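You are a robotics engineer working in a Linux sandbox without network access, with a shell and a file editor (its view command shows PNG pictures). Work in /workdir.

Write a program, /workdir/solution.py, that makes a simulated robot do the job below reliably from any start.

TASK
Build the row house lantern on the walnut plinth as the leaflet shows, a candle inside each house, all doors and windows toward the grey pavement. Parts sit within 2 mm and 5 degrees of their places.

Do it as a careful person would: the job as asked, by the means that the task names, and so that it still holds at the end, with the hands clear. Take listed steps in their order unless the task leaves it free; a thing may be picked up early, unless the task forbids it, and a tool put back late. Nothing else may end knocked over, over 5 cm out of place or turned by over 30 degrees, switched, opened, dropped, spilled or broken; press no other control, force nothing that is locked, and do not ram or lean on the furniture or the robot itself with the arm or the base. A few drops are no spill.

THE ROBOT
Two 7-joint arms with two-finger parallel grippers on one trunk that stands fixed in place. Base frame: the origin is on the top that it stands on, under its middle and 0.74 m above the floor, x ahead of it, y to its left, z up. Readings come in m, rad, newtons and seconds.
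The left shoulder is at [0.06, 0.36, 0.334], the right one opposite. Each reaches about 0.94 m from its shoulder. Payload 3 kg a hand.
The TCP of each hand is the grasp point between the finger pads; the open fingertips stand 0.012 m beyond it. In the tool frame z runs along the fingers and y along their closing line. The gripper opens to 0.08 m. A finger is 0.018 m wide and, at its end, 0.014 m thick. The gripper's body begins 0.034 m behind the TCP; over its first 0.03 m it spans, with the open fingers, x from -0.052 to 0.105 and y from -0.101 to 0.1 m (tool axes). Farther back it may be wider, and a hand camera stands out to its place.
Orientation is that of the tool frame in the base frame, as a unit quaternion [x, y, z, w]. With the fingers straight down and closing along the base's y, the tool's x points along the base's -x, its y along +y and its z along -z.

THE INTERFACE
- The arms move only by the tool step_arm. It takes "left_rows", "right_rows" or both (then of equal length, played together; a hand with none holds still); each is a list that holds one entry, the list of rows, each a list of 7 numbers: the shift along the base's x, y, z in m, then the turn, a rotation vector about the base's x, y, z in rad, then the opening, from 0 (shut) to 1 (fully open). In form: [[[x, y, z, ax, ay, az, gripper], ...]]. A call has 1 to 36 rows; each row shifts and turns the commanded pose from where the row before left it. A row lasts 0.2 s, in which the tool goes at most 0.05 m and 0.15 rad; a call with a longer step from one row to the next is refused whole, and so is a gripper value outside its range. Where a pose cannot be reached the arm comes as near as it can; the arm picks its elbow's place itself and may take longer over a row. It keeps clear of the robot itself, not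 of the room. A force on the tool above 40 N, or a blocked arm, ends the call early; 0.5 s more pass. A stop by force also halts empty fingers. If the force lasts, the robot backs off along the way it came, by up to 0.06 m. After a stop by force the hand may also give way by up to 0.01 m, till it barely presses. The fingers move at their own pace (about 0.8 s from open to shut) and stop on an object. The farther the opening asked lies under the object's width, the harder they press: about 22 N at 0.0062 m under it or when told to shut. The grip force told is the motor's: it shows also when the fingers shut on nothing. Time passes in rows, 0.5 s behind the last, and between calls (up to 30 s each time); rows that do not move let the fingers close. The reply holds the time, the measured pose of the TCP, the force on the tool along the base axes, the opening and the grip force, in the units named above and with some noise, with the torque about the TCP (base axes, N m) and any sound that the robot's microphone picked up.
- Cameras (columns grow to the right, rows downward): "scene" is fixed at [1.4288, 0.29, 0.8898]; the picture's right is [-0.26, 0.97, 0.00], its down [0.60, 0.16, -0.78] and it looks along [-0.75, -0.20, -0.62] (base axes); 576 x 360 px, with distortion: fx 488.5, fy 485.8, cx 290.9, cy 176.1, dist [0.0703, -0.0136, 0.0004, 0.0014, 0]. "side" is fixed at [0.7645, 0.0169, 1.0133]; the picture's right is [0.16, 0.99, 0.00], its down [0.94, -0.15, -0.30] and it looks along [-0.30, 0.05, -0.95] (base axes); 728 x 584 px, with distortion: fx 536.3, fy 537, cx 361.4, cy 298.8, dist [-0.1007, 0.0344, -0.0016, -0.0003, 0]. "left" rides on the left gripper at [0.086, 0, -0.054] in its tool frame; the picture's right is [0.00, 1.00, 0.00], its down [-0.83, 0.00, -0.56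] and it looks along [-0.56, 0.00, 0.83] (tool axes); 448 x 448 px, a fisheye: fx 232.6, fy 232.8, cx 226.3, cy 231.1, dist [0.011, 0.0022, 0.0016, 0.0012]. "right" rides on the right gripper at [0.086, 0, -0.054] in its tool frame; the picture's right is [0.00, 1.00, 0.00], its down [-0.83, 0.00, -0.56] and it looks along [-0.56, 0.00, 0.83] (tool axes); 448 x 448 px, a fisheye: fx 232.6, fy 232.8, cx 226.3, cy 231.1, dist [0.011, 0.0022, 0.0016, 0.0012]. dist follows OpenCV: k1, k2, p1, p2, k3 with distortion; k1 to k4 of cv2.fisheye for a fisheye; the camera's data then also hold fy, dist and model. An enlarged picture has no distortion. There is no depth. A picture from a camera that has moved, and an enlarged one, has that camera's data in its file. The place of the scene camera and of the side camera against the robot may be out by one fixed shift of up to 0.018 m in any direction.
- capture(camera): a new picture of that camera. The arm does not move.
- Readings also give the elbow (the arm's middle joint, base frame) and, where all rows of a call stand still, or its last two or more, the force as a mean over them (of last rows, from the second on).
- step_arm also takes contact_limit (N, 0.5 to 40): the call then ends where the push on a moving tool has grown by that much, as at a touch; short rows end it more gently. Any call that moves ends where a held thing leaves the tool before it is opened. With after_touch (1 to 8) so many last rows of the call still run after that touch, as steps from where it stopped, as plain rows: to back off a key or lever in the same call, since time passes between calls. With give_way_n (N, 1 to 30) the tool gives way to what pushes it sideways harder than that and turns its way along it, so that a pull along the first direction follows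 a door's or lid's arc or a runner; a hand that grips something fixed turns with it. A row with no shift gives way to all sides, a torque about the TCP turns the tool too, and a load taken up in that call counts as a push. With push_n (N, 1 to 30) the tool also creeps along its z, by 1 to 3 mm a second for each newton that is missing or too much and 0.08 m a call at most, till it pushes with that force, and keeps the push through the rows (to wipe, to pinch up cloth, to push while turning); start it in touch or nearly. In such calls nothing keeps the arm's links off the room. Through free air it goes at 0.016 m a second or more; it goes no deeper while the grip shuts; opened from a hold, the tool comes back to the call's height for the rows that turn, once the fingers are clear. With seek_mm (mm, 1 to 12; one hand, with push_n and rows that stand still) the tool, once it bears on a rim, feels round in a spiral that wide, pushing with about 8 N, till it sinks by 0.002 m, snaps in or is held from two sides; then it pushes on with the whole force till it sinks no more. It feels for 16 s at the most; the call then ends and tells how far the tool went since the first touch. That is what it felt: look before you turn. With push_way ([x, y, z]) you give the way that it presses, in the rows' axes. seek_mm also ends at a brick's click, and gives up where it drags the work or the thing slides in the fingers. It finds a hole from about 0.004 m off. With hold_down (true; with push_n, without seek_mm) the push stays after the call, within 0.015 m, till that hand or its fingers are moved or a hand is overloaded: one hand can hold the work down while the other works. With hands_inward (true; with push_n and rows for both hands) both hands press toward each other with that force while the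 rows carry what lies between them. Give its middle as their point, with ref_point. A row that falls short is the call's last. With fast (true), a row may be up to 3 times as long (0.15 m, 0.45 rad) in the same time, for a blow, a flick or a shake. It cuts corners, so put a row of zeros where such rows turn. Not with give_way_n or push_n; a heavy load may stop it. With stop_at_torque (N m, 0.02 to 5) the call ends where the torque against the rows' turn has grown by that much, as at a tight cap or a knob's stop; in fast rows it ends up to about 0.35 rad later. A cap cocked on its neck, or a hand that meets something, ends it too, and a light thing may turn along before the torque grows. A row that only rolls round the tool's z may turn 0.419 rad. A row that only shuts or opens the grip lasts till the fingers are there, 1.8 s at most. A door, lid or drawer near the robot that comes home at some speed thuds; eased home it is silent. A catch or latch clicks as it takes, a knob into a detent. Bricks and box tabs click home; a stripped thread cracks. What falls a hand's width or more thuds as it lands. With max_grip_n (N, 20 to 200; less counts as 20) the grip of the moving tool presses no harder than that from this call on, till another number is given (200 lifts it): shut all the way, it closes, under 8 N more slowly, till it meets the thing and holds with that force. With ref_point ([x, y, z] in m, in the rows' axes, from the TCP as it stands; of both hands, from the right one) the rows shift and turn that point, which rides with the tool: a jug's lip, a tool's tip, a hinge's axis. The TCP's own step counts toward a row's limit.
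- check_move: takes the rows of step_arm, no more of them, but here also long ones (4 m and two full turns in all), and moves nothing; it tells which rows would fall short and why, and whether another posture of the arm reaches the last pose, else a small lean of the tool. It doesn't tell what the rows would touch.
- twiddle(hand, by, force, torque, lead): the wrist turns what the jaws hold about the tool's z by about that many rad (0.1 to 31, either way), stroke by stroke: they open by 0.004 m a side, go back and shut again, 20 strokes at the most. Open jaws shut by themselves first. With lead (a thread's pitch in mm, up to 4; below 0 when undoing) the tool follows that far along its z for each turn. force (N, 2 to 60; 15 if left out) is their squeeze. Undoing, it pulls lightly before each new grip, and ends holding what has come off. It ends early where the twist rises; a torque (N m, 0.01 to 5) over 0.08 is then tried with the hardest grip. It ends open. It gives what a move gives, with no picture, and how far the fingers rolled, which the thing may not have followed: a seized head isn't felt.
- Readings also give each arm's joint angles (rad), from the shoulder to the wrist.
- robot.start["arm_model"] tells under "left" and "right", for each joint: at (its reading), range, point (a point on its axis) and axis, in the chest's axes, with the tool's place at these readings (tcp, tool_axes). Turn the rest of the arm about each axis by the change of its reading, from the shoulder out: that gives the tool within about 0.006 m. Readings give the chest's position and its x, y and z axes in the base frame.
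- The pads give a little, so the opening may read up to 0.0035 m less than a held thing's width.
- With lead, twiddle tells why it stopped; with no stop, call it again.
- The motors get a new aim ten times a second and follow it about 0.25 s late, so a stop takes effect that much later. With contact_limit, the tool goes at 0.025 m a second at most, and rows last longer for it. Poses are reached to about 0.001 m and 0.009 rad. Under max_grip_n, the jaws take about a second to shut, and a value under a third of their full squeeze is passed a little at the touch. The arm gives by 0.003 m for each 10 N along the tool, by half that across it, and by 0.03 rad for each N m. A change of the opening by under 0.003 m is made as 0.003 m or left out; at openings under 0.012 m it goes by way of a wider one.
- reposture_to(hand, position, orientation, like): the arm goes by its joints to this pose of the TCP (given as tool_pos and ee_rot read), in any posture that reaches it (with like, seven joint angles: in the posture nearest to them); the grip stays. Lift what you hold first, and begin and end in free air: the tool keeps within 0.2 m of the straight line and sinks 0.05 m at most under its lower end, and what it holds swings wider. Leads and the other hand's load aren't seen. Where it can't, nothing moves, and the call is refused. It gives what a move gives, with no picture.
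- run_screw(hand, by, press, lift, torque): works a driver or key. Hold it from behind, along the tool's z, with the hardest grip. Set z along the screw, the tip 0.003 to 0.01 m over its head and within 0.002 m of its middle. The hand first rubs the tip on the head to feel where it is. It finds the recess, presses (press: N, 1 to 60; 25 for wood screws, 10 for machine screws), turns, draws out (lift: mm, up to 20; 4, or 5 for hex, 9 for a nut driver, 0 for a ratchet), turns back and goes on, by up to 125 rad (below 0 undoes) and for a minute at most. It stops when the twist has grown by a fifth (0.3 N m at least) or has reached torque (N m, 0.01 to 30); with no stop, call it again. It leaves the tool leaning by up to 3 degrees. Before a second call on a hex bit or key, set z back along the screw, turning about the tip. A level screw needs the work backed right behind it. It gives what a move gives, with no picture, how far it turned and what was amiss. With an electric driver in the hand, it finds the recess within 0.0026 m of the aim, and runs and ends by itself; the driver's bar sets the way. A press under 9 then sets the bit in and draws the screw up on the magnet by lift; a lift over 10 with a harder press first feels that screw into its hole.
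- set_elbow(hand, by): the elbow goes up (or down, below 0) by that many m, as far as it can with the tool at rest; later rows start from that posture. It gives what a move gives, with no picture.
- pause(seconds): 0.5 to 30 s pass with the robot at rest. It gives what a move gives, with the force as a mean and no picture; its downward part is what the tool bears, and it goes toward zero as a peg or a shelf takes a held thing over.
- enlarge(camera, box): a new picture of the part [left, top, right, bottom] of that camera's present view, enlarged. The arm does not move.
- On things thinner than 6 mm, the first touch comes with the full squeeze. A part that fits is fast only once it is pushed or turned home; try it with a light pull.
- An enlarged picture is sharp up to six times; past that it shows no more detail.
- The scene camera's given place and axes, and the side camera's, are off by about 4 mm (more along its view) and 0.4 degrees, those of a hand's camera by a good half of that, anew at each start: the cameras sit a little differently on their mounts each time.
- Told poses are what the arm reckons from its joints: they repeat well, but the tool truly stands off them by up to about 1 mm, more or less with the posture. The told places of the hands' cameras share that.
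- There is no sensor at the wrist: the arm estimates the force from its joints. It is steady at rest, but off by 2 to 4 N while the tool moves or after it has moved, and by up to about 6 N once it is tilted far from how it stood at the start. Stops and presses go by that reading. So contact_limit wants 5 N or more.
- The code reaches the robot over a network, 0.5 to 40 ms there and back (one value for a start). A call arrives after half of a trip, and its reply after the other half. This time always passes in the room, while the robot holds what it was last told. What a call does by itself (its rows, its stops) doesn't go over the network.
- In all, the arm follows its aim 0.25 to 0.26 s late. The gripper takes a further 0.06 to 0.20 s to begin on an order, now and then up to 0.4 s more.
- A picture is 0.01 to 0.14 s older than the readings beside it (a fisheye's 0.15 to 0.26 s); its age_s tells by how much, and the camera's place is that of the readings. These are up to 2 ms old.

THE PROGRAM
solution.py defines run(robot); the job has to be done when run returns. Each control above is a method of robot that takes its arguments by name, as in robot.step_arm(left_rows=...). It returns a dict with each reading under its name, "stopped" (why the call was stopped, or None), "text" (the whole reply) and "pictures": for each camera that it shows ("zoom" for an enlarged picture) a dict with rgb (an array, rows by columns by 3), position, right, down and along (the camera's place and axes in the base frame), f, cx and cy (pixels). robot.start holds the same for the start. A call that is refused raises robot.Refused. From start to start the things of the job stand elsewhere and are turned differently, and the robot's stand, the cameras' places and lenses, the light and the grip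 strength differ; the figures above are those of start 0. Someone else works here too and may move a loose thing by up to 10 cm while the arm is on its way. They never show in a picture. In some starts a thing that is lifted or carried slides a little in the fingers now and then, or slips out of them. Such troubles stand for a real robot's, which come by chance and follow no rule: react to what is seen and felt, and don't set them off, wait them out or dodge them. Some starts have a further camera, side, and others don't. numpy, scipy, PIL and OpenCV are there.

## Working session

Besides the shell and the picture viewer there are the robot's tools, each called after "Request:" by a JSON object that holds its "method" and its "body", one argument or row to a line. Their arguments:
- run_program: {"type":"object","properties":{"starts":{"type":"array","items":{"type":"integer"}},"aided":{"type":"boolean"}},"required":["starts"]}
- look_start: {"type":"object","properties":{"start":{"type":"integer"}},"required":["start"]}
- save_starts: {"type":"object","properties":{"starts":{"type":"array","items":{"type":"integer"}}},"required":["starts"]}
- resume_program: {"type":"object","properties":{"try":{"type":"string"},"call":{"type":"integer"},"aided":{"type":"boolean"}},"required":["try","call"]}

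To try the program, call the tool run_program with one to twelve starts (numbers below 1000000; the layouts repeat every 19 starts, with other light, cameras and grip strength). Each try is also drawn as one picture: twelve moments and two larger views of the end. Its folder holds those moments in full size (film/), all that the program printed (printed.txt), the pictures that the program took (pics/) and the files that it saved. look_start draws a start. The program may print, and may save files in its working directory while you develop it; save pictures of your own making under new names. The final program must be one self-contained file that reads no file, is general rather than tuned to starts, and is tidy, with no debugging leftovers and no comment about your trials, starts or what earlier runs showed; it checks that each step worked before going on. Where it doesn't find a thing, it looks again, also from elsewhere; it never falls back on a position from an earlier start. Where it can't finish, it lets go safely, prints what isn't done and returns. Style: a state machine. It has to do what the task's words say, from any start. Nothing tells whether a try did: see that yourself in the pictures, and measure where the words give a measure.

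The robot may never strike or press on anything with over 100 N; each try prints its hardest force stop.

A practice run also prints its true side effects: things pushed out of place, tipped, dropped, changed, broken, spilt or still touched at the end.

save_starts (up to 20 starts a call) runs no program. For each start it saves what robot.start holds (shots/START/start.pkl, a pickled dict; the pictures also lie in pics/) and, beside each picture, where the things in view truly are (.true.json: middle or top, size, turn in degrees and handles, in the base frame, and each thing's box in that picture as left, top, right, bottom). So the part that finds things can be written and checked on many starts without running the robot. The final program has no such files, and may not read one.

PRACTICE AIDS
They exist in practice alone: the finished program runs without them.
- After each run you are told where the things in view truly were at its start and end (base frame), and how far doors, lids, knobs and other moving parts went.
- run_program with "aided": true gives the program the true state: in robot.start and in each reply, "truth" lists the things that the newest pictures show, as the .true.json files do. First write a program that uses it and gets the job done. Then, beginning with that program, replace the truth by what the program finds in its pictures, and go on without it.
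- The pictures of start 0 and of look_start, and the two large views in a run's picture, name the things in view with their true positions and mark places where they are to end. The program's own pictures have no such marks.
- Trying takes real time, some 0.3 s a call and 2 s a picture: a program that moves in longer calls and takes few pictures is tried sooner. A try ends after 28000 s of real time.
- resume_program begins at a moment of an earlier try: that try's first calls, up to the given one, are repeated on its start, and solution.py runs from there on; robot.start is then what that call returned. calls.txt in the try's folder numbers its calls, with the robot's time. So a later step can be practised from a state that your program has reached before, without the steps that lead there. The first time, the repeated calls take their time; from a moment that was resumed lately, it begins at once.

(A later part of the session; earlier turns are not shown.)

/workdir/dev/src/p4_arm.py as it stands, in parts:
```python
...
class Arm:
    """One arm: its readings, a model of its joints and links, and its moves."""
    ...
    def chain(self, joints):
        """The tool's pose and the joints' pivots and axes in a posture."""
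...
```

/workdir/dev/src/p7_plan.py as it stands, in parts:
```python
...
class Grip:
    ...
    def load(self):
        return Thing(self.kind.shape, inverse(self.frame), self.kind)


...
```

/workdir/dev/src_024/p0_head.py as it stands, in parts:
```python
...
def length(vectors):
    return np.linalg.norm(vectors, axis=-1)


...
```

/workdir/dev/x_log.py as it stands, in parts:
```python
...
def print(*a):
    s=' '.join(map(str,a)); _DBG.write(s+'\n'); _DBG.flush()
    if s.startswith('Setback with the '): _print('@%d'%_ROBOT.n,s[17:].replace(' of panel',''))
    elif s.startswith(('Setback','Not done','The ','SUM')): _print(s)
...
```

Request:
{"method": "run_program", "body": {
  "starts": [39,41,42,44,46,51,54],
  "aided": true
}}

```text
start 39: the program ran to its end; ended at 727 s after 685 calls; force stops 0; side effects: rh red is still touched; picture: runs/025_start39/film.png
truly, at the start (base frame, m): walnut plinth middle [0.426, 0.013, 0.013], turned -95.0 degrees; battery candle middle [0.521, 0.21, 0.021], turned 43.0 degrees; red ground floor piece middle [0.283, -0.255, 0.029], turned 45.0 degrees; red upper floor piece middle [0.341, -0.196, 0.026], turned 44.0 degrees; gable roof piece middle [0.634, 0.097, 0.023], turned 46.0 degrees; battery candle middle [0.704, 0.187, 0.021], turned -172.0 degrees; teal ground floor piece middle [0.168, -0.257, 0.029], turned 42.0 degrees; teal upper floor piece middle [0.228, -0.083, 0.026], turned 42.0 degrees; teal upper floor piece middle [0.17, -0.141, 0.026], turned 47.0 degrees; flat roof piece middle [0.285, -0.139, 0.017], turned 44.0 degrees; chimney pot middle [0.643, 0.339, 0.016], turned -16.0 degrees; battery candle middle [0.734, 0.085, 0.016], turned -24.0 degrees; yellow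 ground floor piece middle [0.226, -0.198, 0.029], turned 45.0 degrees; yellow upper floor piece middle [0.578, 0.153, 0.026], turned 47.0 degrees; mansard roof piece middle [0.111, -0.2, 0.023], turned 45.0 degrees; chimney pot middle [0.679, 0.136, 0.016], turned 73.0 degrees
truly, at the end (base frame, m): walnut plinth middle [0.426, 0.013, 0.013], turned -95.0 degrees; battery candle middle [0.436, 0.07, 0.032], turned 20.0 degrees; red ground floor piece middle [0.435, 0.07, 0.04], turned -95.0 degrees; red upper floor piece middle [0.446, 0.08, 0.34], turned -97.0 degrees; gable roof piece middle [0.634, 0.097, 0.023], turned 46.0 degrees; battery candle middle [0.426, -0.046, 0.032], turned 152.0 degrees; teal ground floor piece middle [0.431, 0.013, 0.04], turned -94.0 degrees; teal upper floor piece middle [0.228, -0.083, 0.026], turned 42.0 degrees; teal upper floor piece middle [0.17, -0.141, 0.026], turned 47.0 degrees; flat roof piece middle [0.285, -0.139, 0.017], turned 44.0 degrees; chimney pot middle [0.643, 0.339, 0.016], turned -16.0 degrees; battery candle middle [0.431, 0.012, 0.032], turned -48.0 degrees; yellow ground floor piece middle [0.426, -0.045, 0.04], turned -94.0 degrees; yellow upper floor piece middle [0.578, 0.153, 0.026], turned 47.0 degrees; mansard roof piece middle [0.111, -0.2, 0.023], turned 45.0 degrees; chimney pot middle [0.679, 0.136, 0.016], turned 73.0 degrees
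@76 candle 2: INJ row 4 up 78
@166 candle 2: INJ row 3 up 72
@368 teal ground floor 3: INJ row 3 up 69
@474 yellow ground floor 3: INJ row 5 up 81
@603 red upper floor 4: there is no way down
@606 red upper floor 4: it found no way there; nothing moved
@611 red upper floor 4: it found no way there; nothing moved
@615 red upper floor 4: it found no way there; nothing moved
@619 red upper floor 4: it found no way there; nothing moved
@623 red upper floor 4: it found no way there; nothing moved
@627 red upper floor 4: it found no way there; nothing moved
@631 red upper floor 4: it found no way there; nothing moved
@635 red upper floor 4: it found no way there; nothing moved
@639 red upper floor 4: it found no way there; nothing moved
@643 red upper floor 4: it found no way there; nothing moved
@647 red upper floor 4: it found no way there; nothing moved
@651 red upper floor 4: it found no way there; nothing moved
@655 red upper floor 4: it found no way there; nothing moved
@659 red upper floor 4: it found no way there; nothing moved
@663 red upper floor 4: it found no way there; nothing moved
@667 red upper floor 4: it found no way there; nothing moved
@671 red upper floor 4: it found no way there; nothing moved
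@675 red upper floor 4: it found no way there; nothing moved
@679 red upper floor 4: it found no way there; nothing moved
@683 red upper floor 4: it found no way there; nothing moved
The arm could not be parked: it found no way there; nothing moved
Not done: the red upper floor of panel 4, the teal upper floor of panel 4, the yellow upper floor of panel 4, the teal upper floor of panel 5, the gable roof of panel 6, the mansard roof of panel 6, the flat roof of panel 6, the chimney pot of panel 7, the chimney pot of panel 7, the tree of panel 8, the tree of panel 8
SUM calls 685 t 727 real 956 maxcpu 25 rss 383 worst

start 41: the program ran to its end; ended at 2434 s after 1571 calls; force stops 0; side effects: none; picture: runs/025_start41/film.png
truly, at the start (base frame, m): walnut plinth middle [0.455, 0.016, 0.013], turned -31.0 degrees; battery candle middle [0.486, 0.245, 0.021], turned 43.0 degrees; red ground floor piece middle [0.24, -0.208, 0.029], turned 48.0 degrees; red upper floor piece middle [0.296, -0.147, 0.026], turned 47.0 degrees; gable roof piece middle [0.599, 0.132, 0.023], turned 46.0 degrees; battery candle middle [0.672, 0.219, 0.021], turned -153.0 degrees; teal ground floor piece middle [0.181, -0.253, 0.029], turned 130.0 degrees; teal upper floor piece middle [0.178, -0.039, 0.026], turned 45.0 degrees; teal upper floor piece middle [0.122, -0.1, 0.026], turned 50.0 degrees; flat roof piece middle [0.237, -0.093, 0.017], turned 46.0 degrees; chimney pot middle [0.511, 0.312, 0.016], turned -100.0 degrees; battery candle middle [0.526, 0.404, 0.016], turned -150.0 degrees; yellow ground floor piece middle [0.305, -0.279, 0.024], turned -63.0 degrees; yellow upper floor piece middle [0.542, 0.189, 0.026], turned 47.0 degrees;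 mansard roof piece middle [0.066, -0.162, 0.023], turned 47.0 degrees; chimney pot middle [0.668, 0.28, 0.016], turned 111.0 degrees
truly, at the end (base frame, m): walnut plinth middle [0.455, 0.017, 0.013], turned -31.0 degrees; battery candle middle [0.408, 0.051, 0.032], turned 20.0 degrees; red ground floor piece middle [0.408, 0.05, 0.04], turned -31.0 degrees; red upper floor piece middle [0.408, 0.051, 0.079], turned -30.0 degrees; gable roof piece middle [0.409, 0.129, 0.013], turned 155.0 degrees; battery candle middle [0.456, 0.021, 0.032], turned -177.0 degrees; teal ground floor piece middle [0.458, 0.021, 0.04], turned -31.0 degrees; teal upper floor piece middle [0.458, 0.022, 0.079], turned -31.0 degrees; teal upper floor piece middle [0.457, 0.021, 0.115], turned -31.0 degrees; flat roof piece middle [0.457, 0.021, 0.142], turned -31.0 degrees; chimney pot middle [0.511, 0.312, 0.016], turned -100.0 degrees; battery candle middle [0.507, -0.009, 0.032], turned 174.0 degrees; yellow ground floor piece middle [0.507, -0.009, 0.04], turned -31.0 degrees; yellow upper floor piece middle [0.507, -0.009, 0.079], turned -31.0 degrees; mansard roof piece middle [0.508, -0.009, 0.112], turned -31.0 degrees; chimney pot middle [0.668, 0.28, 0.016], turned 111.0 degrees
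@244 teal ground floor 3: a part is set aside
@295 yellow ground floor 3: INJ row 5 up 84
@431 red upper floor 4: INJ row 6 up 83
@655 teal upper floor 5: INJ row 3 up 68
@780 gable roof 6: INJ row 14 up 147
@850 gable roof 6: there is no way to grip it
@915 gable roof 6: there is no way to grip it
@1024 flat roof 6: INJ row 5 up 83
@1122 gable roof 6: there is no way to grip it
@1180 gable roof 6: there is no way to grip it
@1239 gable roof 6: there is no way to grip it
@1307 gable roof 6: there is no way to grip it
@1367 gable roof 6: there is no way to grip it
@1424 gable roof 6: there is no way to grip it
@1482 gable roof 6: there is no way to grip it
Not done: the gable roof of panel 6, the chimney pot of panel 7, the chimney pot of panel 7, the tree of panel 8, the tree of panel 8
SUM calls 1571 t 2434 real 3424 maxcpu 70 rss 426 worst 1.0 0.2 red upper floor

start 42: the program ran to its end; ended at 1659 s after 1144 calls; force stops 0; side effects: none; picture: runs/025_start42/film.png
truly, at the start (base frame, m): walnut plinth middle [0.427, -0.018, 0.013], turned 114.0 degrees; battery candle middle [0.486, 0.245, 0.021], turned 43.0 degrees; red ground floor piece middle [0.223, -0.257, 0.029], turned -125.0 degrees; red upper floor piece middle [0.306, -0.161, 0.026], turned 44.0 degrees; gable roof piece middle [0.599, 0.132, 0.023], turned 46.0 degrees; battery candle middle [0.696, 0.123, 0.016], turned 126.0 degrees; teal ground floor piece middle [0.132, -0.221, 0.029], turned 42.0 degrees; teal upper floor piece middle [0.193, -0.047, 0.026], turned 42.0 degrees; teal upper floor piece middle [0.134, -0.106, 0.026], turned 47.0 degrees; flat roof piece middle [0.25, -0.104, 0.017], turned 44.0 degrees; chimney pot middle [0.463, 0.316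, 0.011], turned 72.0 degrees; battery candle middle [0.585, 0.353, 0.021], turned 105.0 degrees; yellow ground floor piece middle [0.191, -0.163, 0.029], turned 45.0 degrees; yellow upper floor piece middle [0.542, 0.189, 0.026], turned 47.0 degrees; mansard roof piece middle [0.076, -0.165, 0.023], turned 45.0 degrees; chimney pot middle [0.512, 0.386, 0.011], turned -54.0 degrees
truly, at the end (base frame, m): walnut plinth middle [0.428, -0.018, 0.013], turned 115.0 degrees; battery candle middle [0.424, -0.02, 0.032], turned 32.0 degrees; red ground floor piece middle [0.447, -0.073, 0.04], turned 115.0 degrees; red upper floor piece middle [0.448, -0.074, 0.079], turned 115.0 degrees; gable roof piece middle [0.507, 0.009, 0.025], turned 164.0 degrees; battery candle middle [0.447, -0.072, 0.032], turned 102.0 degrees; teal ground floor piece middle [0.423, -0.02, 0.04], turned 115.0 degrees; teal upper floor piece middle [0.423, -0.021, 0.079], turned 115.0 degrees; teal upper floor piece middle [0.423, -0.02, 0.115], turned 115.0 degrees; flat roof piece middle [0.423, -0.02, 0.142], turned 115.0 degrees; chimney pot middle [0.463, 0.316, 0.011], turned 72.0 degrees; battery candle middle [0.399, 0.033, 0.032], turned 59.0 degrees; yellow ground floor piece middle [0.398, 0.033, 0.04], turned 115.0 degrees; yellow upper floor piece middle [0.398, 0.032, 0.079], turned 114.0 degrees; mansard roof piece middle [0.398, 0.033, 0.112], turned 115.0 degrees; chimney pot middle [0.512, 0.386, 0.011], turned -54.0 degrees
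@113 candle 2: INJ row 4 up 80
@227 candle 2: INJ row 6 up 78
@355 red ground floor 3: INJ row 6 up 81
@566 red upper floor 4: INJ row 4 up 80
@809 gable roof 6: INJ row 33 up 146
@888 gable roof 6: there is no room above the part
@898 gable roof 6: there is no room above the part
@983 gable roof 6: there is no room above the part
@993 gable roof 6: there is no room above the part
@1003 gable roof 6: there is no room above the part
@1013 gable roof 6: there is no room above the part
@1023 gable roof 6: there is no room above the part
@1033 gable roof 6: there is no room above the part
@1043 gable roof 6: there is no room above the part
@1059 flat roof 6: it is 1.2 mm and 0.3 degrees off
Not done: the gable roof of panel 6, the chimney pot of panel 7, the chimney pot of panel 7, the tree of panel 8, the tree of panel 8
SUM calls 1144 t 1659 real 2288 maxcpu 101 rss 414 worst 0.8 0.5 yellow upper floor

start 44: the program ran to its end; ended at 1869 s after 1490 calls; force stops 0; side effects: none; picture: runs/025_start44/film.png
truly, at the start (base frame, m): walnut plinth middle [0.417, 0.037, 0.013], turned 118.0 degrees; battery candle middle [0.518, 0.201, 0.021], turned 54.0 degrees; red ground floor piece middle [0.178, -0.28, 0.029], turned -129.0 degrees; red upper floor piece middle [0.296, -0.153, 0.026], turned 43.0 degrees; gable roof piece middle [0.649, 0.111, 0.023], turned 56.0 degrees; battery candle middle [0.647, 0.204, 0.021], turned -51.0 degrees; teal ground floor piece middle [0.12, -0.209, 0.029], turned 41.0 degrees; teal upper floor piece middle [0.185, -0.037, 0.026], turned 41.0 degrees; teal upper floor piece middle [0.125, -0.094, 0.026], turned 46.0 degrees; flat roof piece middle [0.24, -0.095, 0.017], turned 42.0 degrees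; chimney pot middle [0.662, 0.252, 0.016], turned -19.0 degrees; battery candle middle [0.699, 0.143, 0.021], turned -173.0 degrees; yellow ground floor piece middle [0.18, -0.152, 0.029], turned 43.0 degrees; yellow upper floor piece middle [0.584, 0.156, 0.026], turned 57.0 degrees; mansard roof piece middle [0.065, -0.151, 0.023], turned 43.0 degrees; chimney pot middle [0.564, 0.234, 0.016], turned 152.0 degrees
truly, at the end (base frame, m): walnut plinth middle [0.417, 0.037, 0.013], turned 118.0 degrees; battery candle middle [0.44, -0.017, 0.032], turned -6.0 degrees; red ground floor piece middle [0.44, -0.017, 0.04], turned 119.0 degrees; red upper floor piece middle [0.44, -0.017, 0.079], turned 119.0 degrees; gable roof piece middle [0.44, -0.017, 0.112], turned 119.0 degrees; battery candle middle [0.413, 0.035, 0.032], turned -86.0 degrees; teal ground floor piece middle [0.412, 0.035, 0.04], turned 118.0 degrees; teal upper floor piece middle [0.412, 0.035, 0.115], turned 118.0 degrees; teal upper floor piece middle [0.412, 0.035, 0.079], turned 118.0 degrees; flat roof piece middle [0.412, 0.035, 0.142], turned 118.0 degrees; chimney pot middle [0.398, 0.041, 0.155], turned -32.0 degrees; battery candle middle [0.385, 0.086, 0.032], turned 151.0 degrees; yellow ground floor piece middle [0.385, 0.086, 0.04], turned 118.0 degrees; yellow upper floor piece middle [0.385, 0.086, 0.079], turned 118.0 degrees; mansard roof piece middle [0.385, 0.086, 0.112], turned 118.0 degrees; chimney pot middle [0.378, 0.074, 0.132], turned 140.0 degrees
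@361 teal upper floor 4: INJ row 6 up 84
@417 teal upper floor 4: it is another part
@477 yellow upper floor 4: INJ row 6 up 110
@597 teal upper floor 5: the part has gone
@766 mansard roof 6: it found no way there; nothing moved
@778 mansard roof 6: a part is set aside
@833 flat roof 6: INJ row 3 up 68
@995 chimney pot 7: INJ row 3 up 69
@1115 tree 8: INJ row 3 up 71
@1261 tree 8: a part is set aside
@1291 tree 8: a part is set aside
@1315 tree 8: INJ row 15 up 141
The lantern is built.
SUM calls 1490 t 1869 real 2430 maxcpu 59 rss 455 worst 1.2 -0.5 tree

start 46: the program ran to its end; ended at 1740 s after 1400 calls; force stops 0; side effects: none; picture: runs/025_start46/film.png
truly, at the start (base frame, m): walnut plinth middle [0.435, 0.005, 0.013], turned -128.0 degrees; battery candle middle [0.486, 0.245, 0.021], turned 43.0 degrees; red ground floor piece middle [0.247, -0.219, 0.029], turned 45.0 degrees; red upper floor piece middle [0.306, -0.161, 0.026], turned 44.0 degrees; gable roof piece middle [0.599, 0.132, 0.023], turned 46.0 degrees; battery candle middle [0.588, 0.28, 0.021], turned -95.0 degrees; teal ground floor piece middle [0.146, -0.244, 0.029], turned -26.0 degrees; teal upper floor piece middle [0.193, -0.047, 0.026], turned 42.0 degrees; teal upper floor piece middle [0.134, -0.106, 0.026], turned 47.0 degrees; flat roof piece middle [0.25, -0.104, 0.017], turned 44.0 degrees; chimney pot middle [0.572, 0.378, 0.016], turned 102.0 degrees; battery candle middle [0.658, 0.191, 0.021], turned 48.0 degrees; yellow ground floor piece middle [0.191, -0.163, 0.029], turned 45.0 degrees; yellow upper floor piece middle [0.542, 0.189, 0.026], turned 47.0 degrees; mansard roof piece middle [0.076, -0.165, 0.023], turned 45.0 degrees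; chimney pot middle [0.747, 0.17, 0.011], turned 82.0 degrees
truly, at the end (base frame, m): walnut plinth middle [0.435, 0.005, 0.013], turned -128.0 degrees; battery candle middle [0.476, 0.047, 0.032], turned 19.0 degrees; red ground floor piece middle [0.476, 0.047, 0.04], turned -129.0 degrees; red upper floor piece middle [0.475, 0.047, 0.079], turned -129.0 degrees; gable roof piece middle [0.475, 0.047, 0.112], turned -129.0 degrees; battery candle middle [0.404, -0.045, 0.032], turned -143.0 degrees; teal ground floor piece middle [0.439, 0.001, 0.04], turned -128.0 degrees; teal upper floor piece middle [0.44, 0.001, 0.079], turned -129.0 degrees; teal upper floor piece middle [0.439, 0.001, 0.115], turned -129.0 degrees; flat roof piece middle [0.439, 0.002, 0.142], turned -129.0 degrees; chimney pot middle [0.439, -0.014, 0.155], turned 18.0 degrees; battery candle middle [0.439, 0.002, 0.032], turned 36.0 degrees; yellow ground floor piece middle [0.403, -0.044, 0.04], turned -128.0 degrees; yellow upper floor piece middle [0.403, -0.044, 0.079], turned -129.0 degrees; mansard roof piece middle [0.403, -0.045, 0.112], turned -129.0 degrees; chimney pot middle [0.417, -0.046, 0.132], turned 131.0 degrees
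@231 teal ground floor 3: a part is set aside
@251 teal ground floor 3: INJ row 6 up 84
@355 yellow ground floor 3: INJ row 6 up 80
@516 teal upper floor 4: INJ row 10 up 110
@623 yellow upper floor 4: the fingers do not hold it
@631 yellow upper floor 4: the part has gone
@817 gable roof 6: INJ row 5 up 80
@941 mansard roof 6: a part is set aside
@961 mansard roof 6: INJ row 4 up 106
@1226 tree 8: INJ row 4 up 105
The lantern is built.
SUM calls 1400 t 1740 real 2275 maxcpu 69 rss 454 worst 1.2 -0.0 gable roof

start 51: the program ran to its end; ended at 1681 s after 1323 calls; force stops 0; side effects: none; picture: runs/025_start51/film.png
truly, at the start (base frame, m): walnut plinth middle [0.388, 0.056, 0.013], turned -167.0 degrees; battery candle middle [0.486, 0.245, 0.021], turned 43.0 degrees; red ground floor piece middle [0.217, -0.247, 0.029], turned -114.0 degrees; red upper floor piece middle [0.306, -0.161, 0.026], turned 44.0 degrees; gable roof piece middle [0.599, 0.132, 0.023], turned 46.0 degrees; battery candle middle [0.702, 0.128, 0.016], turned 127.0 degrees; teal ground floor piece middle [0.132, -0.221, 0.029], turned 42.0 degrees; teal upper floor piece middle [0.193, -0.047, 0.026], turned 42.0 degrees; teal upper floor piece middle [0.134, -0.106, 0.026], turned 47.0 degrees; flat roof piece middle [0.25, -0.104, 0.017], turned 44.0 degrees; chimney pot middle [0.651, 0.16, 0.016], turned 32.0 degrees; battery candle middle [0.771, 0.201, 0.016], turned 169.0 degrees; yellow ground floor piece middle [0.191, -0.163, 0.029], turned 45.0 degrees; yellow upper floor piece middle [0.542, 0.189, 0.026], turned 47.0 degrees; mansard roof piece middle [0.076, -0.165, 0.023], turned 45.0 degrees; chimney pot middle [0.537, 0.283, 0.016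], turned 39.0 degrees
truly, at the end (base frame, m): walnut plinth middle [0.388, 0.055, 0.013], turned -167.0 degrees; battery candle middle [0.389, 0.05, 0.032], turned -58.0 degrees; red ground floor piece middle [0.446, 0.063, 0.04], turned -167.0 degrees; red upper floor piece middle [0.446, 0.063, 0.079], turned -167.0 degrees; gable roof piece middle [0.447, 0.064, 0.112], turned -167.0 degrees; battery candle middle [0.333, 0.037, 0.032], turned 103.0 degrees; teal ground floor piece middle [0.389, 0.05, 0.04], turned -167.0 degrees; teal upper floor piece middle [0.389, 0.05, 0.079], turned -167.0 degrees; teal upper floor piece middle [0.389, 0.05, 0.115], turned -167.0 degrees; flat roof piece middle [0.389, 0.05, 0.142], turned -168.0 degrees; chimney pot middle [0.38, 0.037, 0.155], turned 43.0 degrees; battery candle middle [0.446, 0.063, 0.032], turned -131.0 degrees; yellow ground floor piece middle [0.332, 0.037, 0.04], turned -167.0 degrees; yellow upper floor piece middle [0.332, 0.037, 0.079], turned -167.0 degrees; mansard roof piece middle [0.332, 0.037, 0.112], turned -167.0 degrees; chimney pot middle [0.342, 0.027, 0.132], turned 64.0 degrees
@77 candle 2: INJ row 6 up 80
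@135 candle 2: there is no way down
@135 candle 2: there is no way to carry it
@145 candle 2: a part is set aside
@298 red ground floor 3: INJ row 6 up 79
@484 red upper floor 4: INJ row 4 up 81
@587 teal upper floor 4: the grip no longer fits
@801 mansard roof 6: INJ row 13 up 109
@918 flat roof 6: INJ row 6 up 84
@1084 chimney pot 7: INJ row 3 up 68
@1252 tree 8: it does not go down
The lantern is built.
SUM calls 1323 t 1681 real 2109 maxcpu 38 rss 452 worst 1.2 -0.6 tree

start 54: the program ran to its end; ended at 1661 s after 1313 calls; force stops 0; side effects: none; picture: runs/025_start54/film.png
truly, at the start (base frame, m): walnut plinth middle [0.432, 0.024, 0.013], turned -14.0 degrees; battery candle middle [0.486, 0.245, 0.021], turned 43.0 degrees; red ground floor piece middle [0.237, -0.221, 0.029], turned 43.0 degrees; red upper floor piece middle [0.298, -0.165, 0.026], turned 42.0 degrees; gable roof piece middle [0.599, 0.132, 0.023], turned 46.0 degrees; battery candle middle [0.713, 0.141, 0.016], turned -94.0 degrees; teal ground floor piece middle [0.122, -0.219, 0.029], turned 40.0 degrees; teal upper floor piece middle [0.189, -0.047, 0.026], turned 40.0 degrees; teal upper floor piece middle [0.128, -0.104, 0.026], turned 45.0 degrees; flat roof piece middle [0.244, -0.106, 0.017], turned 41.0 degrees; chimney pot middle [0.57, 0.28, 0.016], turned 97.0 degrees; battery candle middle [0.612, 0.231, 0.021], turned -100.0 degrees; yellow ground floor piece middle [0.183, -0.162, 0.029], turned 43.0 degrees; yellow upper floor piece middle [0.542, 0.189, 0.026], turned 47.0 degrees; mansard roof piece middle [0.068, -0.16, 0.023], turned 43.0 degrees; chimney pot middle [0.614, 0.323, 0.016], turned 123.0 degrees
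truly, at the end (base frame, m): walnut plinth middle [0.432, 0.024, 0.013], turned -14.0 degrees; battery candle middle [0.377, 0.043, 0.032], turned -4.0 degrees; red ground floor piece middle [0.377, 0.043, 0.04], turned -14.0 degrees; red upper floor piece middle [0.377, 0.043, 0.079], turned -14.0 degrees; gable roof piece middle [0.378, 0.043, 0.112], turned -14.0 degrees; battery candle middle [0.49, 0.015, 0.032], turned -148.0 degrees; teal ground floor piece middle [0.433, 0.029, 0.04], turned -14.0 degrees; teal upper floor piece middle [0.434, 0.029, 0.079], turned -15.0 degrees; teal upper floor piece middle [0.434, 0.029, 0.115], turned -14.0 degrees; flat roof piece middle [0.434, 0.029, 0.142], turned -14.0 degrees; chimney pot middle [0.485, 0.028, 0.132], turned 46.0 degrees; battery candle middle [0.434, 0.029, 0.032], turned -112.0 degrees; yellow ground floor piece middle [0.49, 0.014, 0.04], turned -14.0 degrees; yellow upper floor piece middle [0.49, 0.014, 0.079], turned -14.0 degrees; mansard roof piece middle [0.491, 0.015, 0.112], turned -14.0 degrees; chimney pot middle [0.448, 0.036, 0.155], turned 74.0 degrees
@149 candle 2: INJ row 9 up 86
@286 red ground floor 3: INJ row 6 up 80
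@369 red ground floor 3: a part is set aside
@458 yellow ground floor 3: INJ row 5 up 80
@591 red upper floor 4: INJ row 4 up 80
@931 flat roof 6: INJ row 4 up 80
@1056 chimney pot 7: INJ row 3 up 68
The lantern is built.
SUM calls 1313 t 1661 real 2131 maxcpu 62 rss 452 worst 1.2 0.1 gable roof
```

```bash
cd /workdir/dev; grep -n "" ../runs/025_start39/debug.txt | sed -n '/red upper/,$p' | head -40 | cut -c1-200; python3 - <<'EOF'
import pickle,numpy as np
np.set_printoptions(precision=3,suppress=True,linewidth=200)
for run,a,b in (('025_start39',590,613),('025_start44',758,772)):
  d=pickle.load(open('/workdir/runs/%s/calls.pkl'%run,'rb'))
  for i,(n,kw,c,t) in enumerate(d['log'][a:b],a+1):
    if isinstance(c,dict): print(i,n,c.get('left_tool_pos'),c.get('left_joint angles'),'' if n!='check_move' else c['text'][:150])
    else: print(i,n,np.array(kw['position']),np.array(kw['like']),c[:200])
EOF
grep -l "leant" ../runs/025*/calls.txt ../runs/025*/debug.txt
```

```text
127:choose>INSPECT n582 t640 real837 cpu0 == the red upper floor of panel 4
128:    examine@586 red upper floor 1 e0.81 p0.63 s1060 lean 0 err 1.6 -0.3 y0.3
129:plan>APPROACH n588 t645 real845 cpu2 left final=True az-46 tilt-30 gap68 at [ 0.013 -0.     0.027]
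130:    refit@592 red upper floor e0.73 p0.54 s842 moved [ 0.6 -0.7 -0.3] err 2.3 -1.0 y0.3
131:    feel 0.0 force [ 1.4 -0.4 -0.5]
132:grasp>TRANSPORT n597 t658 real854 cpu0 gap 56.1
133:    held@602 e0.76 p0.51 s583 moved [-1.   0.4  1.2] turn 0.1 err -1.1 0.7 y0.1
134:    build@603 True err -0.9 0.3 y0.5
135:    refit@603 red ground floor e0.64 p0.45 s1016 moved [-0.  -0.1  0.2] err -0.8 1.0 y0.2
136:Setback with the red upper floor of panel 4: there is no way down
137:Setback with the red upper floor of panel 4: it found no way there; nothing moved
138:Setback with the red upper floor of panel 4: it found no way there; nothing moved
139:Setback with the red upper floor of panel 4: it found no way there; nothing moved
140:Setback with the red upper floor of panel 4: it found no way there; nothing moved
141:Setback with the red upper floor of panel 4: it found no way there; nothing moved
142:Setback with the red upper floor of panel 4: it found no way there; nothing moved
143:Setback with the red upper floor of panel 4: it found no way there; nothing moved
144:Setback with the red upper floor of panel 4: it found no way there; nothing moved
145:Setback with the red upper floor of panel 4: it found no way there; nothing moved
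146:Setback with the red upper floor of panel 4: it found no way there; nothing moved
147:Setback with the red upper floor of panel 4: it found no way there; nothing moved
148:Setback with the red upper floor of panel 4: it found no way there; nothing moved
149:Setback with the red upper floor of panel 4: it found no way there; nothing moved
150:Setback with the red upper floor of panel 4: it found no way there; nothing moved
151:Setback with the red upper floor of panel 4: it found no way there; nothing moved
152:Setback with the red upper floor of panel 4: it found no way there; nothing moved
153:Setback with the red upper floor of panel 4: it found no way there; nothing moved
154:Setback with the red upper floor of panel 4: it found no way there; nothing moved
155:Setback with the red upper floor of panel 4: it found no way there; nothing moved
156:Setback with the red upper floor of panel 4: it found no way there; nothing moved
157:The arm could not be parked: it found no way there; nothing moved
158:Not done: the red upper floor of panel 4, the teal upper floor of panel 4, the yellow upper floor of panel 4, the teal upper floor of panel 5, the gable roof of panel 6, the mansard roof of panel 
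159:SUM calls 685 t 727 real 956 maxcpu 25 rss 383 worst 
591 pause [0.3717, -0.2256, 0.1046] [1.316, 1.049, -0.471, 1.065, 0.485, 1.641, -3.089] 
592 enlarge None None 
593 check_move None None every row is in reach
594 step_arm [0.3439, -0.1985, 0.1002] [1.419, 0.923, -0.511, 1.337, 0.49, 1.532, -3.124] 
595 step_arm [0.3454, -0.1981, 0.0374] [1.396, 1.033, -0.483, 1.302, 0.524, 1.457, -3.138] 
596 step_arm [0.3444, -0.1984, 0.0346] [1.401, 1.035, -0.483, 1.311, 0.524, 1.445, -3.126] 
597 step_arm [0.3444, -0.1984, 0.0347] [1.401, 1.033, -0.483, 1.311, 0.524, 1.445, -3.128] 
598 check_move None None every row is in reach
599 check_move None None every row is in reach
600 step_arm [0.4408, 0.0719, 0.1471] [1.192, 0.328, -0.222, 2.327, 2.0, -0.372, -1.178] 
601 pause [0.4408, 0.0714, 0.1466] [1.194, 0.33, -0.223, 2.327, 2.0, -0.37, -1.176] 
602 enlarge None None 
603 enlarge None None 
604 step_arm [0.4406, 0.0715, 0.2777] [1.876, 0.22, -1.107, 2.087, 2.866, -0.576, -2.208] 
605 step_arm [0.441, 0.0728, 0.2818] [1.909, 0.202, -1.131, 2.096, 2.833, -0.574, -2.176] 
606 reposture_to [ 0.527 -0.084  0.395] [ 1.478  0.385 -0.872  1.542  0.298  1.355 -0.182] it found no way there; nothing moved
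607 pause [0.4411, 0.0727, 0.2818] [1.909, 0.202, -1.129, 2.096, 2.833, -0.574, -2.176] 
608 step_arm [0.441, 0.073, 0.289] [2.004, 0.201, -1.232, 2.098, 2.852, -0.571, -2.204] 
609 step_arm [0.4411, 0.0731, 0.2895] [2.004, 0.199, -1.232, 2.098, 2.85, -0.572, -2.203] 
610 step_arm [0.4408, 0.0741, 0.2942] [2.077, 0.199, -1.307, 2.105, 2.85, -0.569, -2.204] 
611 reposture_to [ 0.527 -0.084  0.395] [0.76  0.27  0.    1.55  0.    1.322 0.   ] it found no way there; nothing moved
612 pause [0.4409, 0.0742, 0.2942] [2.077, 0.197, -1.307, 2.105, 2.85, -0.569, -2.204] 
613 step_arm [0.4406, 0.075, 0.3017] [2.157, 0.192, -1.388, 2.107, 2.845, -0.572, -2.199] 
759 check_move None None every row is in reach
760 step_arm [0.0654, -0.1491, 0.0992] [0.243, 0.848, 1.183, 2.34, -1.164, 0.67, -0.108] 
761 step_arm [0.0652, -0.1513, 0.0294] [0.396, 0.941, 0.976, 2.267, -1.321, 0.585, -0.033] 
762 step_arm [0.065, -0.1504, 0.0283] [0.4, 0.939, 0.97, 2.267, -1.326, 0.581, -0.019] 
763 step_arm [0.0649, -0.1504, 0.0282] [0.4, 0.939, 0.97, 2.267, -1.328, 0.579, -0.017] 
764 step_arm [0.065, -0.1503, 0.2895] [-0.112, 0.784, 1.766, 2.297, -0.787, 1.026, -0.278] 
765 step_arm [0.3152, -0.0819, 0.4197] [-0.525, 0.955, 1.969, 2.009, -0.731, 1.485, -0.752] 
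766 reposture_to [ 0.537 -0.073  0.395] [0.736 0.27  0.    1.55  0.    1.322 0.   ] it found no way there; nothing moved
767 pause [0.3152, -0.0817, 0.4197] [-0.525, 0.955, 1.969, 2.011, -0.731, 1.485, -0.75] 
768 step_arm [0.3147, -0.0815, 0.4605] [-0.503, 0.934, 2.016, 1.918, -0.698, 1.567, -0.756] 
769 check_move None None every row is in reach
770 check_move None None every row is in reach
771 step_arm [0.1387, -0.1232, 0.0865] [0.093, 1.396, 1.447, 2.238, -1.524, 1.543, -3.213] 
772 pause [0.1388, -0.1231, 0.0866] [0.093, 1.396, 1.447, 2.238, -1.522, 1.543, -3.213] 
```

```bash
cd /workdir/dev; export OMP_NUM_THREADS=1; cat > t_rep.py <<'EOF'
from rp import *
np.set_printoptions(precision=2,suppress=True,linewidth=200)
rows=[];J=[]
for p in sorted(glob.glob('/workdir/runs/02[2-9]*/calls.pkl')):
    d=pickle.load(open(p,'rb'))
    class R: start=d['start']
    arms={n:Arm(R,n) for n in ('left','right')}; last={n:a.joints for n,a in arms.items()}; seen=0
    for i,(n,kw,c,t) in enumerate(d['log'],1):
        if n=='reposture_to':
            a=arms[kw['hand']]; q0,q1=last[a.name],np.array(kw['like'])
            P=np.array([a.chain(q0+s*(q1-q0))[0][:3,3] for s in np.linspace(0,1,41)])
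            u=P[-1]-P[0]; s=np.clip((P-P[0])@u/(u@u+1e-9),0,1); dev=length(P-P[0]-s[:,None]*u).max(); sink=min(P[0,2],P[-1,2])-P[:,2].min()
            ok=isinstance(c,dict); seen+=not ok
            if seen<3: rows.append((dev,sink,ok,p.split('/')[-2],i,np.abs(np.array(c[a.name+'_joint angles'])-q1).max() if ok else 0,q0))
        if isinstance(c,dict) and 'left_joint angles' in c:
            last={n:np.array(c[n+'_joint angles']) for n in arms}; J.append(last['left'])
print(arms['left'].limits.T); print(np.percentile(J,[0,.1,1,50,99,99.9,100],axis=0)); print(len(rows))
for key in (0,1):
    for r in sorted(rows,key=lambda r:-r[key])[:9]: print('dev %.3f sink %.3f'%r[:2],*r[2:5],'%.2f'%r[5],r[6])
    print()
for r in rows:
    if not r[2]: print('dev %.3f sink %.3f'%r[:2],*r[2:5],r[6])
EOF
python3 t_rep.py
```

```text
[[-2.86 -1.73 -2.86  0.52 -2.86 -0.58 -3.65]
 [ 2.86  1.73  2.86  3.04  2.86  3.12  2.08]]
[[-1.78 -1.5  -2.24  0.43 -2.76 -0.58 -3.64]
 [-1.64 -1.25 -2.12  0.68 -2.64 -0.58 -3.59]
 [-1.39 -0.88 -1.72  1.12 -1.62  0.07 -3.52]
 [ 0.71  0.34  0.07  2.19 -0.01  0.78 -2.24]
 [ 2.54  1.31  2.12  2.91  1.82  1.72  1.94]
 [ 2.79  1.42  2.48  2.96  2.87  2.06  1.99]
 [ 2.83  1.57  2.67  2.99  2.88  2.25  2.07]]
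349
dev 0.252 sink 0.000 True 022_start36 875 0.04 [ 2.81 -1.07 -1.23  1.72 -1.02  1.9  -3.25]
dev 0.225 sink 0.207 True 023_start25 987 0.01 [-1.3   1.07  2.09  2.2  -0.67  1.46 -0.81]
dev 0.221 sink 0.211 True 024_start40 482 0.01 [ 2.14  0.99 -1.86  2.27  0.1   0.79 -2.  ]
dev 0.216 sink 0.192 True 025_start44 837 0.01 [-0.42  1.08  2.04  2.01 -0.92  1.73 -3.29]
dev 0.216 sink 0.198 True 025_start44 1490 0.02 [-1.33  1.02  2.1   2.21 -0.62  1.42 -0.84]
dev 0.213 sink 0.000 True 022_start20 792 0.03 [ 1.79 -0.83 -1.41  1.7  -0.8   1.61 -2.62]
dev 0.208 sink 0.000 True 024_start49 660 0.02 [ 1.95 -1.04 -1.18  2.07 -1.29  1.5  -1.89]
dev 0.206 sink 0.000 True 024_start49 494 0.02 [ 1.94 -1.03 -1.18  2.07 -1.28  1.49 -1.89]
dev 0.205 sink 0.000 True 024_start49 325 0.02 [ 1.94 -1.03 -1.18  2.08 -1.28  1.48 -1.89]

dev 0.221 sink 0.211 True 024_start40 482 0.01 [ 2.14  0.99 -1.86  2.27  0.1   0.79 -2.  ]
dev 0.225 sink 0.207 True 023_start25 987 0.01 [-1.3   1.07  2.09  2.2  -0.67  1.46 -0.81]
dev 0.216 sink 0.198 True 025_start44 1490 0.02 [-1.33  1.02  2.1   2.21 -0.62  1.42 -0.84]
dev 0.216 sink 0.192 True 025_start44 837 0.01 [-0.42  1.08  2.04  2.01 -0.92  1.73 -3.29]
dev 0.188 sink 0.181 True 023_start34 1068 0.04 [ 1.83  0.9  -1.94  2.09  1.18  1.36  1.93]
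dev 0.185 sink 0.177 True 025_start41 1257 0.02 [ 1.75  0.92 -1.95  2.04  1.22  1.63  1.42]
dev 0.191 sink 0.174 False 025_start44 766 0.00 [-0.53  0.95  1.97  2.01 -0.73  1.49 -0.75]
dev 0.169 sink 0.157 True 025_start51 805 0.01 [-0.83  0.78  2.15  2.21 -0.69  1.29  0.31]
dev 0.172 sink 0.157 True 025_start41 1028 0.01 [-0.58  0.85  2.02  2.05 -0.74  1.56 -0.75]

dev 0.165 sink 0.146 False 023_start31 568 [-0.18  0.76  2.01  2.1  -0.64  1.29 -0.23]
dev 0.162 sink 0.141 False 023_start32 633 [-0.14  0.76  1.96  2.04 -0.64  1.31 -0.34]
dev 0.114 sink 0.000 False 025_start39 606 [ 1.91  0.2  -1.13  2.1   2.83 -0.57 -2.18]
dev 0.114 sink 0.000 False 025_start39 611 [ 2.08  0.2  -1.31  2.1   2.85 -0.57 -2.2 ]
dev 0.191 sink 0.174 False 025_start44 766 [-0.53  0.95  1.97  2.01 -0.73  1.49 -0.75]
```

```bash
cd /workdir/dev; export OMP_NUM_THREADS=1; cat > t_j6.py <<'EOF'
from rp import *
np.set_printoptions(precision=2,suppress=True,linewidth=200)
from collections import defaultdict
for p in sorted(glob.glob('/workdir/runs/02[2-9]*/calls.pkl')):
    d=pickle.load(open(p,'rb')); low=defaultdict(lambda:9)
    for i,(n,kw,c,t) in enumerate(d['log'],1):
        if isinstance(c,dict) and 'left_joint angles' in c and c['left_joint angles'][5]<0.1:
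            sn=[x for x in d['snaps'] if x['n']<i][-1]; k=(sn['step'],sn['state'][:4]); low[k]=min(low[k],c['left_joint angles'][5])
    print(p.split('/')[-2],' '.join('%s%s:%.2f'%(*k,v) for k,v in low.items()))
EOF
python3 t_j6.py | cut -c1-220; sed -n '/gable/,$p' ../runs/025_start41/debug.txt | sed -n '1,40p' | cut -c1-170
```

```text
022_start19 16appr:-0.26 16gras:-0.35 16tran:-0.15 16seat:-0.32 16rele:-0.32
022_start20 
022_start22 15seat:0.02 15rele:0.02
022_start33 4seat:0.07 4rele:0.07 5seat:0.01 5rele:0.01 16appr:0.04 16gras:-0.07 16seat:0.10
022_start36 15seat:0.09
022_start37 
023_start23 
023_start25 4seat:0.07 4rele:0.07 16tran:0.04 16seat:-0.23 16rele:-0.24
023_start27 11gras:-0.09
023_start29 
023_start31 7gras:-0.08 7tran:-0.20 7seat:-0.38 7rele:-0.39 16seat:0.04
023_start32 
023_start34 15gras:0.05 15tran:0.02 15seat:-0.13
024_start38 
024_start40 
024_start43 
024_start45 16appr:0.04 16gras:0.02 16seat:-0.00
024_start47 3seat:0.09 3rele:0.09 4seat:-0.06 4rele:-0.07 11seat:0.01 16seat:0.10
024_start49 3tran:0.02 3reco:0.02
024_start53 
025_start39 6tran:-0.58 6reco:-0.58 6put_:-0.58 6fini:-0.57
025_start41 
025_start42 
025_start44 
025_start46 11gras:0.04
025_start51 
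025_start54 15appr:0.05 15gras:0.04
choose>INSPECT n756 t852 real1135 cpu0 == the gable roof of panel 6
    examine@761 gable roof 1 e0.92 p0.87 s387 lean 0 err -0.3 -0.4 y-0.4
plan>APPROACH n766 t875 real1154 cpu2 left final=True az46 tilt0 gap64 at [0.    0.    0.024]
    refit@770 gable roof e0.87 p0.62 s357 moved [ 0.1  1.2 -0.2] err -0.1 0.7 y-0.4
    feel -0.0 force [0.3 1.  1.8]
grasp>TRANSPORT n775 t887 real1164 cpu0 gap 52.1
Setback with the gable roof of panel 6: INJ row 14 up 147
survey>TAKE_STOCK n816 t918 real1202 cpu1 20 things
    examine_freely@816 gable roof 2 e0.69 p0.87 s910 lean 135 err 9.9 -5.5 y8.7
take_stock>MEASURE n816 t918 real1240 cpu31 21 things
    gauge@833 4 views cam [0.1 1.7 0.2] [ 0.19  0.   -0.  ] plinth e0.82 err -0.8 -0.2 y0.2
    3(0.6 -0.3 z0.1 y-0.2 e63) 5(0.1 0.1 z-0.1 y-0.1 e66) 6(0.9 0.3 z0.3 y0.3 e69) 7(0.2 0.3 z0.3 y-0.4 e54) 8(0.1 -0.3 z0.3 y-0.3 e68) 9(0.1 0.3 z0.4 y-0.2 e69)
choose>INSPECT n833 t976 real1279 cpu0 == the gable roof of panel 6
    examine@837 gable roof 1 e0.25 p0.65 s304 lean 0 err -2.3 -1.3 y-95.2
    examine_freely@841 gable roof 2 e0.81 p0.53 s993 lean 137 err 9.8 -4.7 y-179.8
    examine@845 gable roof 1 e0.28 p0.62 s165 lean 0 err 14.8 -4.6 y-115.7
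    examine_freely@850 gable roof 2 e0.80 p0.73 s900 lean 137 err 9.9 -4.8 y-179.1
inspect>PLAN n850 t1033 real1412 cpu70 
Setback with the gable roof of panel 6: there is no way to grip it
plan>SURVEY n850 t1033 real1430 cpu18 
survey>TAKE_STOCK n882 t1078 real1469 cpu1 20 things
    examine_freely@882 gable roof 2 e0.63 p0.74 s1082 lean 138 err 10.1 -4.3 y1.1
take_stock>MEASURE n882 t1078 real1512 cpu33 21 things
    gauge@898 4 views cam [0.2 1.7 0.3] [ 0.22 -0.01 -0.02] plinth e0.82 err -0.9 -0.2 y0.2
    3(0.8 -0.3 z0.2 y-0.2 e63) 5(0.2 0.1 z-0.1 y-0.2 e67) 6(1.0 0.3 z0.3 y0.3 e70) 7(0.4 0.2 z0.5 y-0.5 e53) 8(0.2 -0.3 z0.3 y-0.2 e69) 9(0.1 0.3 z0.4 y-0.2 e68)
choose>INSPECT n898 t1130 real1555 cpu0 == the gable roof of panel 6
    examine@902 gable roof 1 e0.23 p0.66 s305 lean 0 err 6.0 -10.5 y95.0
    examine_freely@906 gable roof 2 e0.81 p0.53 s995 lean 137 err 9.7 -4.6 y-179.6
    examine@910 gable roof 1 e0.28 p0.63 s173 lean 0 err 13.8 -4.6 y62.8
    examine_freely@915 gable roof 2 e0.81 p0.71 s911 lean 137 err 9.8 -4.5 y-179.2
inspect>PLAN n915 t1185 real1669 cpu67 
Setback with the gable roof of panel 6: there is no way to grip it
plan>SURVEY n915 t1185 real1688 cpu18 
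survey>TAKE_STOCK n947 t1231 real1734 cpu1 20 things
    examine_freely@947 gable roof 2 e0.63 p0.73 s1139 lean 135 err 9.9 -4.7 y178.7
take_stock>MEASURE n947 t1231 real1774 cpu32 21 things
    gauge@963 4 views cam [0.1 1.6 0.5] [ 0.2  -0.01 -0.03] plinth e0.82 err -1.0 -0.3 y0.2
    3(0.8 -0.3 z0.2 y-0.2 e63) 5(0.2 0.1 z-0.1 y-0.1 e66) 6(1.1 0.3 z0.2 y0.4 e70) 7(0.3 0.3 z0.3 y-0.5 e54) 8(0.1 -0.3 z0.2 y-0.2 e69) 9(0.1 0.3 z0.3 y-0.2 e69)
choose>INSPECT n963 t1283 real1817 cpu0 == the mansard roof of panel 6
    examine@970 mansard roof 1 e0.85 p0.75 s488 lean 0 err 0.4 0.6 y0.4
```

```bash
cd /workdir/dev; export OMP_NUM_THREADS=1; cat vw.py | head -30; python3 vw.py -r 025_start41:837 025_start41:841 025_start41:845 025_start41:850; sed -n '/INJ row 33/,$p' ../runs/025_start42/debug.txt | sed -n '1,32p' | cut -c1-170
```

```text
"""vw.py [-r] RUN:CALL ... : zoom pictures, raw (-r) or with the model that the program had"""
from rp import *
ims=[]; runs={}; raw='-r' in sys.argv
for a in [a for a in sys.argv[1:] if a!='-r']:
    name,n=a.split(':'); r=runs.get(name) or Run(name); runs[name]=r; n=min(r.files,key=lambda k:abs(k-int(n)))
    b,p=r.pic(n); im=np.ascontiguousarray(draw(p,[] if raw else b.scene.things)); im=cv2.resize(im,(340,340),interpolation=cv2.INTER_AREA); cv2.putText(im,'%s:%d'%(name[-2:],n),(4,16),0,.6,(255,255,255),2); ims.append(im)
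save('/tmp/a.png',grid(ims,4))
Setback with the gable roof of panel 6: INJ row 33 up 146
survey>TAKE_STOCK n845 t936 real1171 cpu1 20 things
    examine_freely@845 gable roof 2 e0.61 p0.85 s878 lean 19 err -1.6 -5.9 y0.4
take_stock>MEASURE n845 t936 real1213 cpu33 21 things
    gauge@861 4 views cam [ 0.2  2.  -0.5] [ 0.3  -0.02 -0.04] plinth e0.77 err -0.2 0.0 y-0.3
    3(-0.0 -0.0 z-0.3 y-0.1 e58) 5(-0.1 0.5 z-0.4 y0.2 e65) 6(-0.5 -0.2 z0.4 y0.0 e65) 7(-0.6 0.5 z0.2 y0.2 e49) 8(-0.6 0.6 z0.5 y0.0 e67) 9(-0.2 -0.0 z0.5 y0.0 e64)
choose>INSPECT n861 t988 real1248 cpu0 == the gable roof of panel 6
    examine@865 gable roof 1 e0.54 p0.83 s346 lean 0 err -1.6 -6.3 y-179.9
    examine_freely@869 gable roof 2 e0.89 p0.75 s745 lean 20 err -1.0 -6.0 y-179.2
    examine@873 gable roof 1 e0.51 p0.84 s383 lean 0 err 0.1 -0.3 y179.9
    examine_freely@878 gable roof 2 e0.76 p0.86 s753 lean 19 err -1.1 -5.9 y0.6
    examine@882 gable roof 1 e0.55 p0.85 s347 lean 0 err -1.4 -5.9 y-179.8
    examine_freely@886 gable roof 2 e0.88 p0.79 s743 lean 19 err -0.9 -5.9 y1.0
inspect>PLAN n886 t1086 real1441 cpu101 
plan>APPROACH n888 t1086 real1460 cpu1 left final=True az-15 tilt-9 gap59 at [0.004 0.    0.024]
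Setback with the gable roof of panel 6: there is no room above the part
choose>INSPECT n888 t1086 real1461 cpu0 == the gable roof of panel 6
    examine@892 gable roof 1 e0.52 p0.85 s343 lean 0 err -2.0 -7.8 y179.5
    examine_freely@896 gable roof 2 e0.89 p0.79 s743 lean 20 err -1.1 -6.1 y0.7
inspect>PLAN n896 t1125 real1504 cpu32 
plan>APPROACH n898 t1125 real1527 cpu1 left final=True az-15 tilt-9 gap59 at [0.004 0.    0.024]
Setback with the gable roof of panel 6: there is no room above the part
choose>INSPECT n898 t1125 real1527 cpu0 == the mansard roof of panel 6
    examine@902 mansard roof 1 e0.84 p0.75 s488 lean 0 err -0.3 0.3 y-0.0
plan>APPROACH n906 t1174 real1549 cpu6 left final=True az45 tilt-0 gap64 at [0.    0.    0.023]
    refit@910 mansard roof e0.83 p0.88 s317 moved [ 1.2  0.6 -0.2] err 0.9 0.9 y0.3
    feel -0.0 force [-1.1  0.   1. ]
grasp>TRANSPORT n915 t1185 real1560 cpu0 gap 51.6
    held@920 e0.77 p0.93 s287 moved [0.2 0.3 0.2] turn 0.0 err 0.3 1.1 y0.7
    build@921 True err -0.3 1.2 y-0.3
    refit@921 yellow upper floor e0.75 p0.70 s913 moved [-0.1  0.   0. ] err 0.2 1.5 y-0.3
    feel 0.5 force [-0.8 -1.2  0.3]
```

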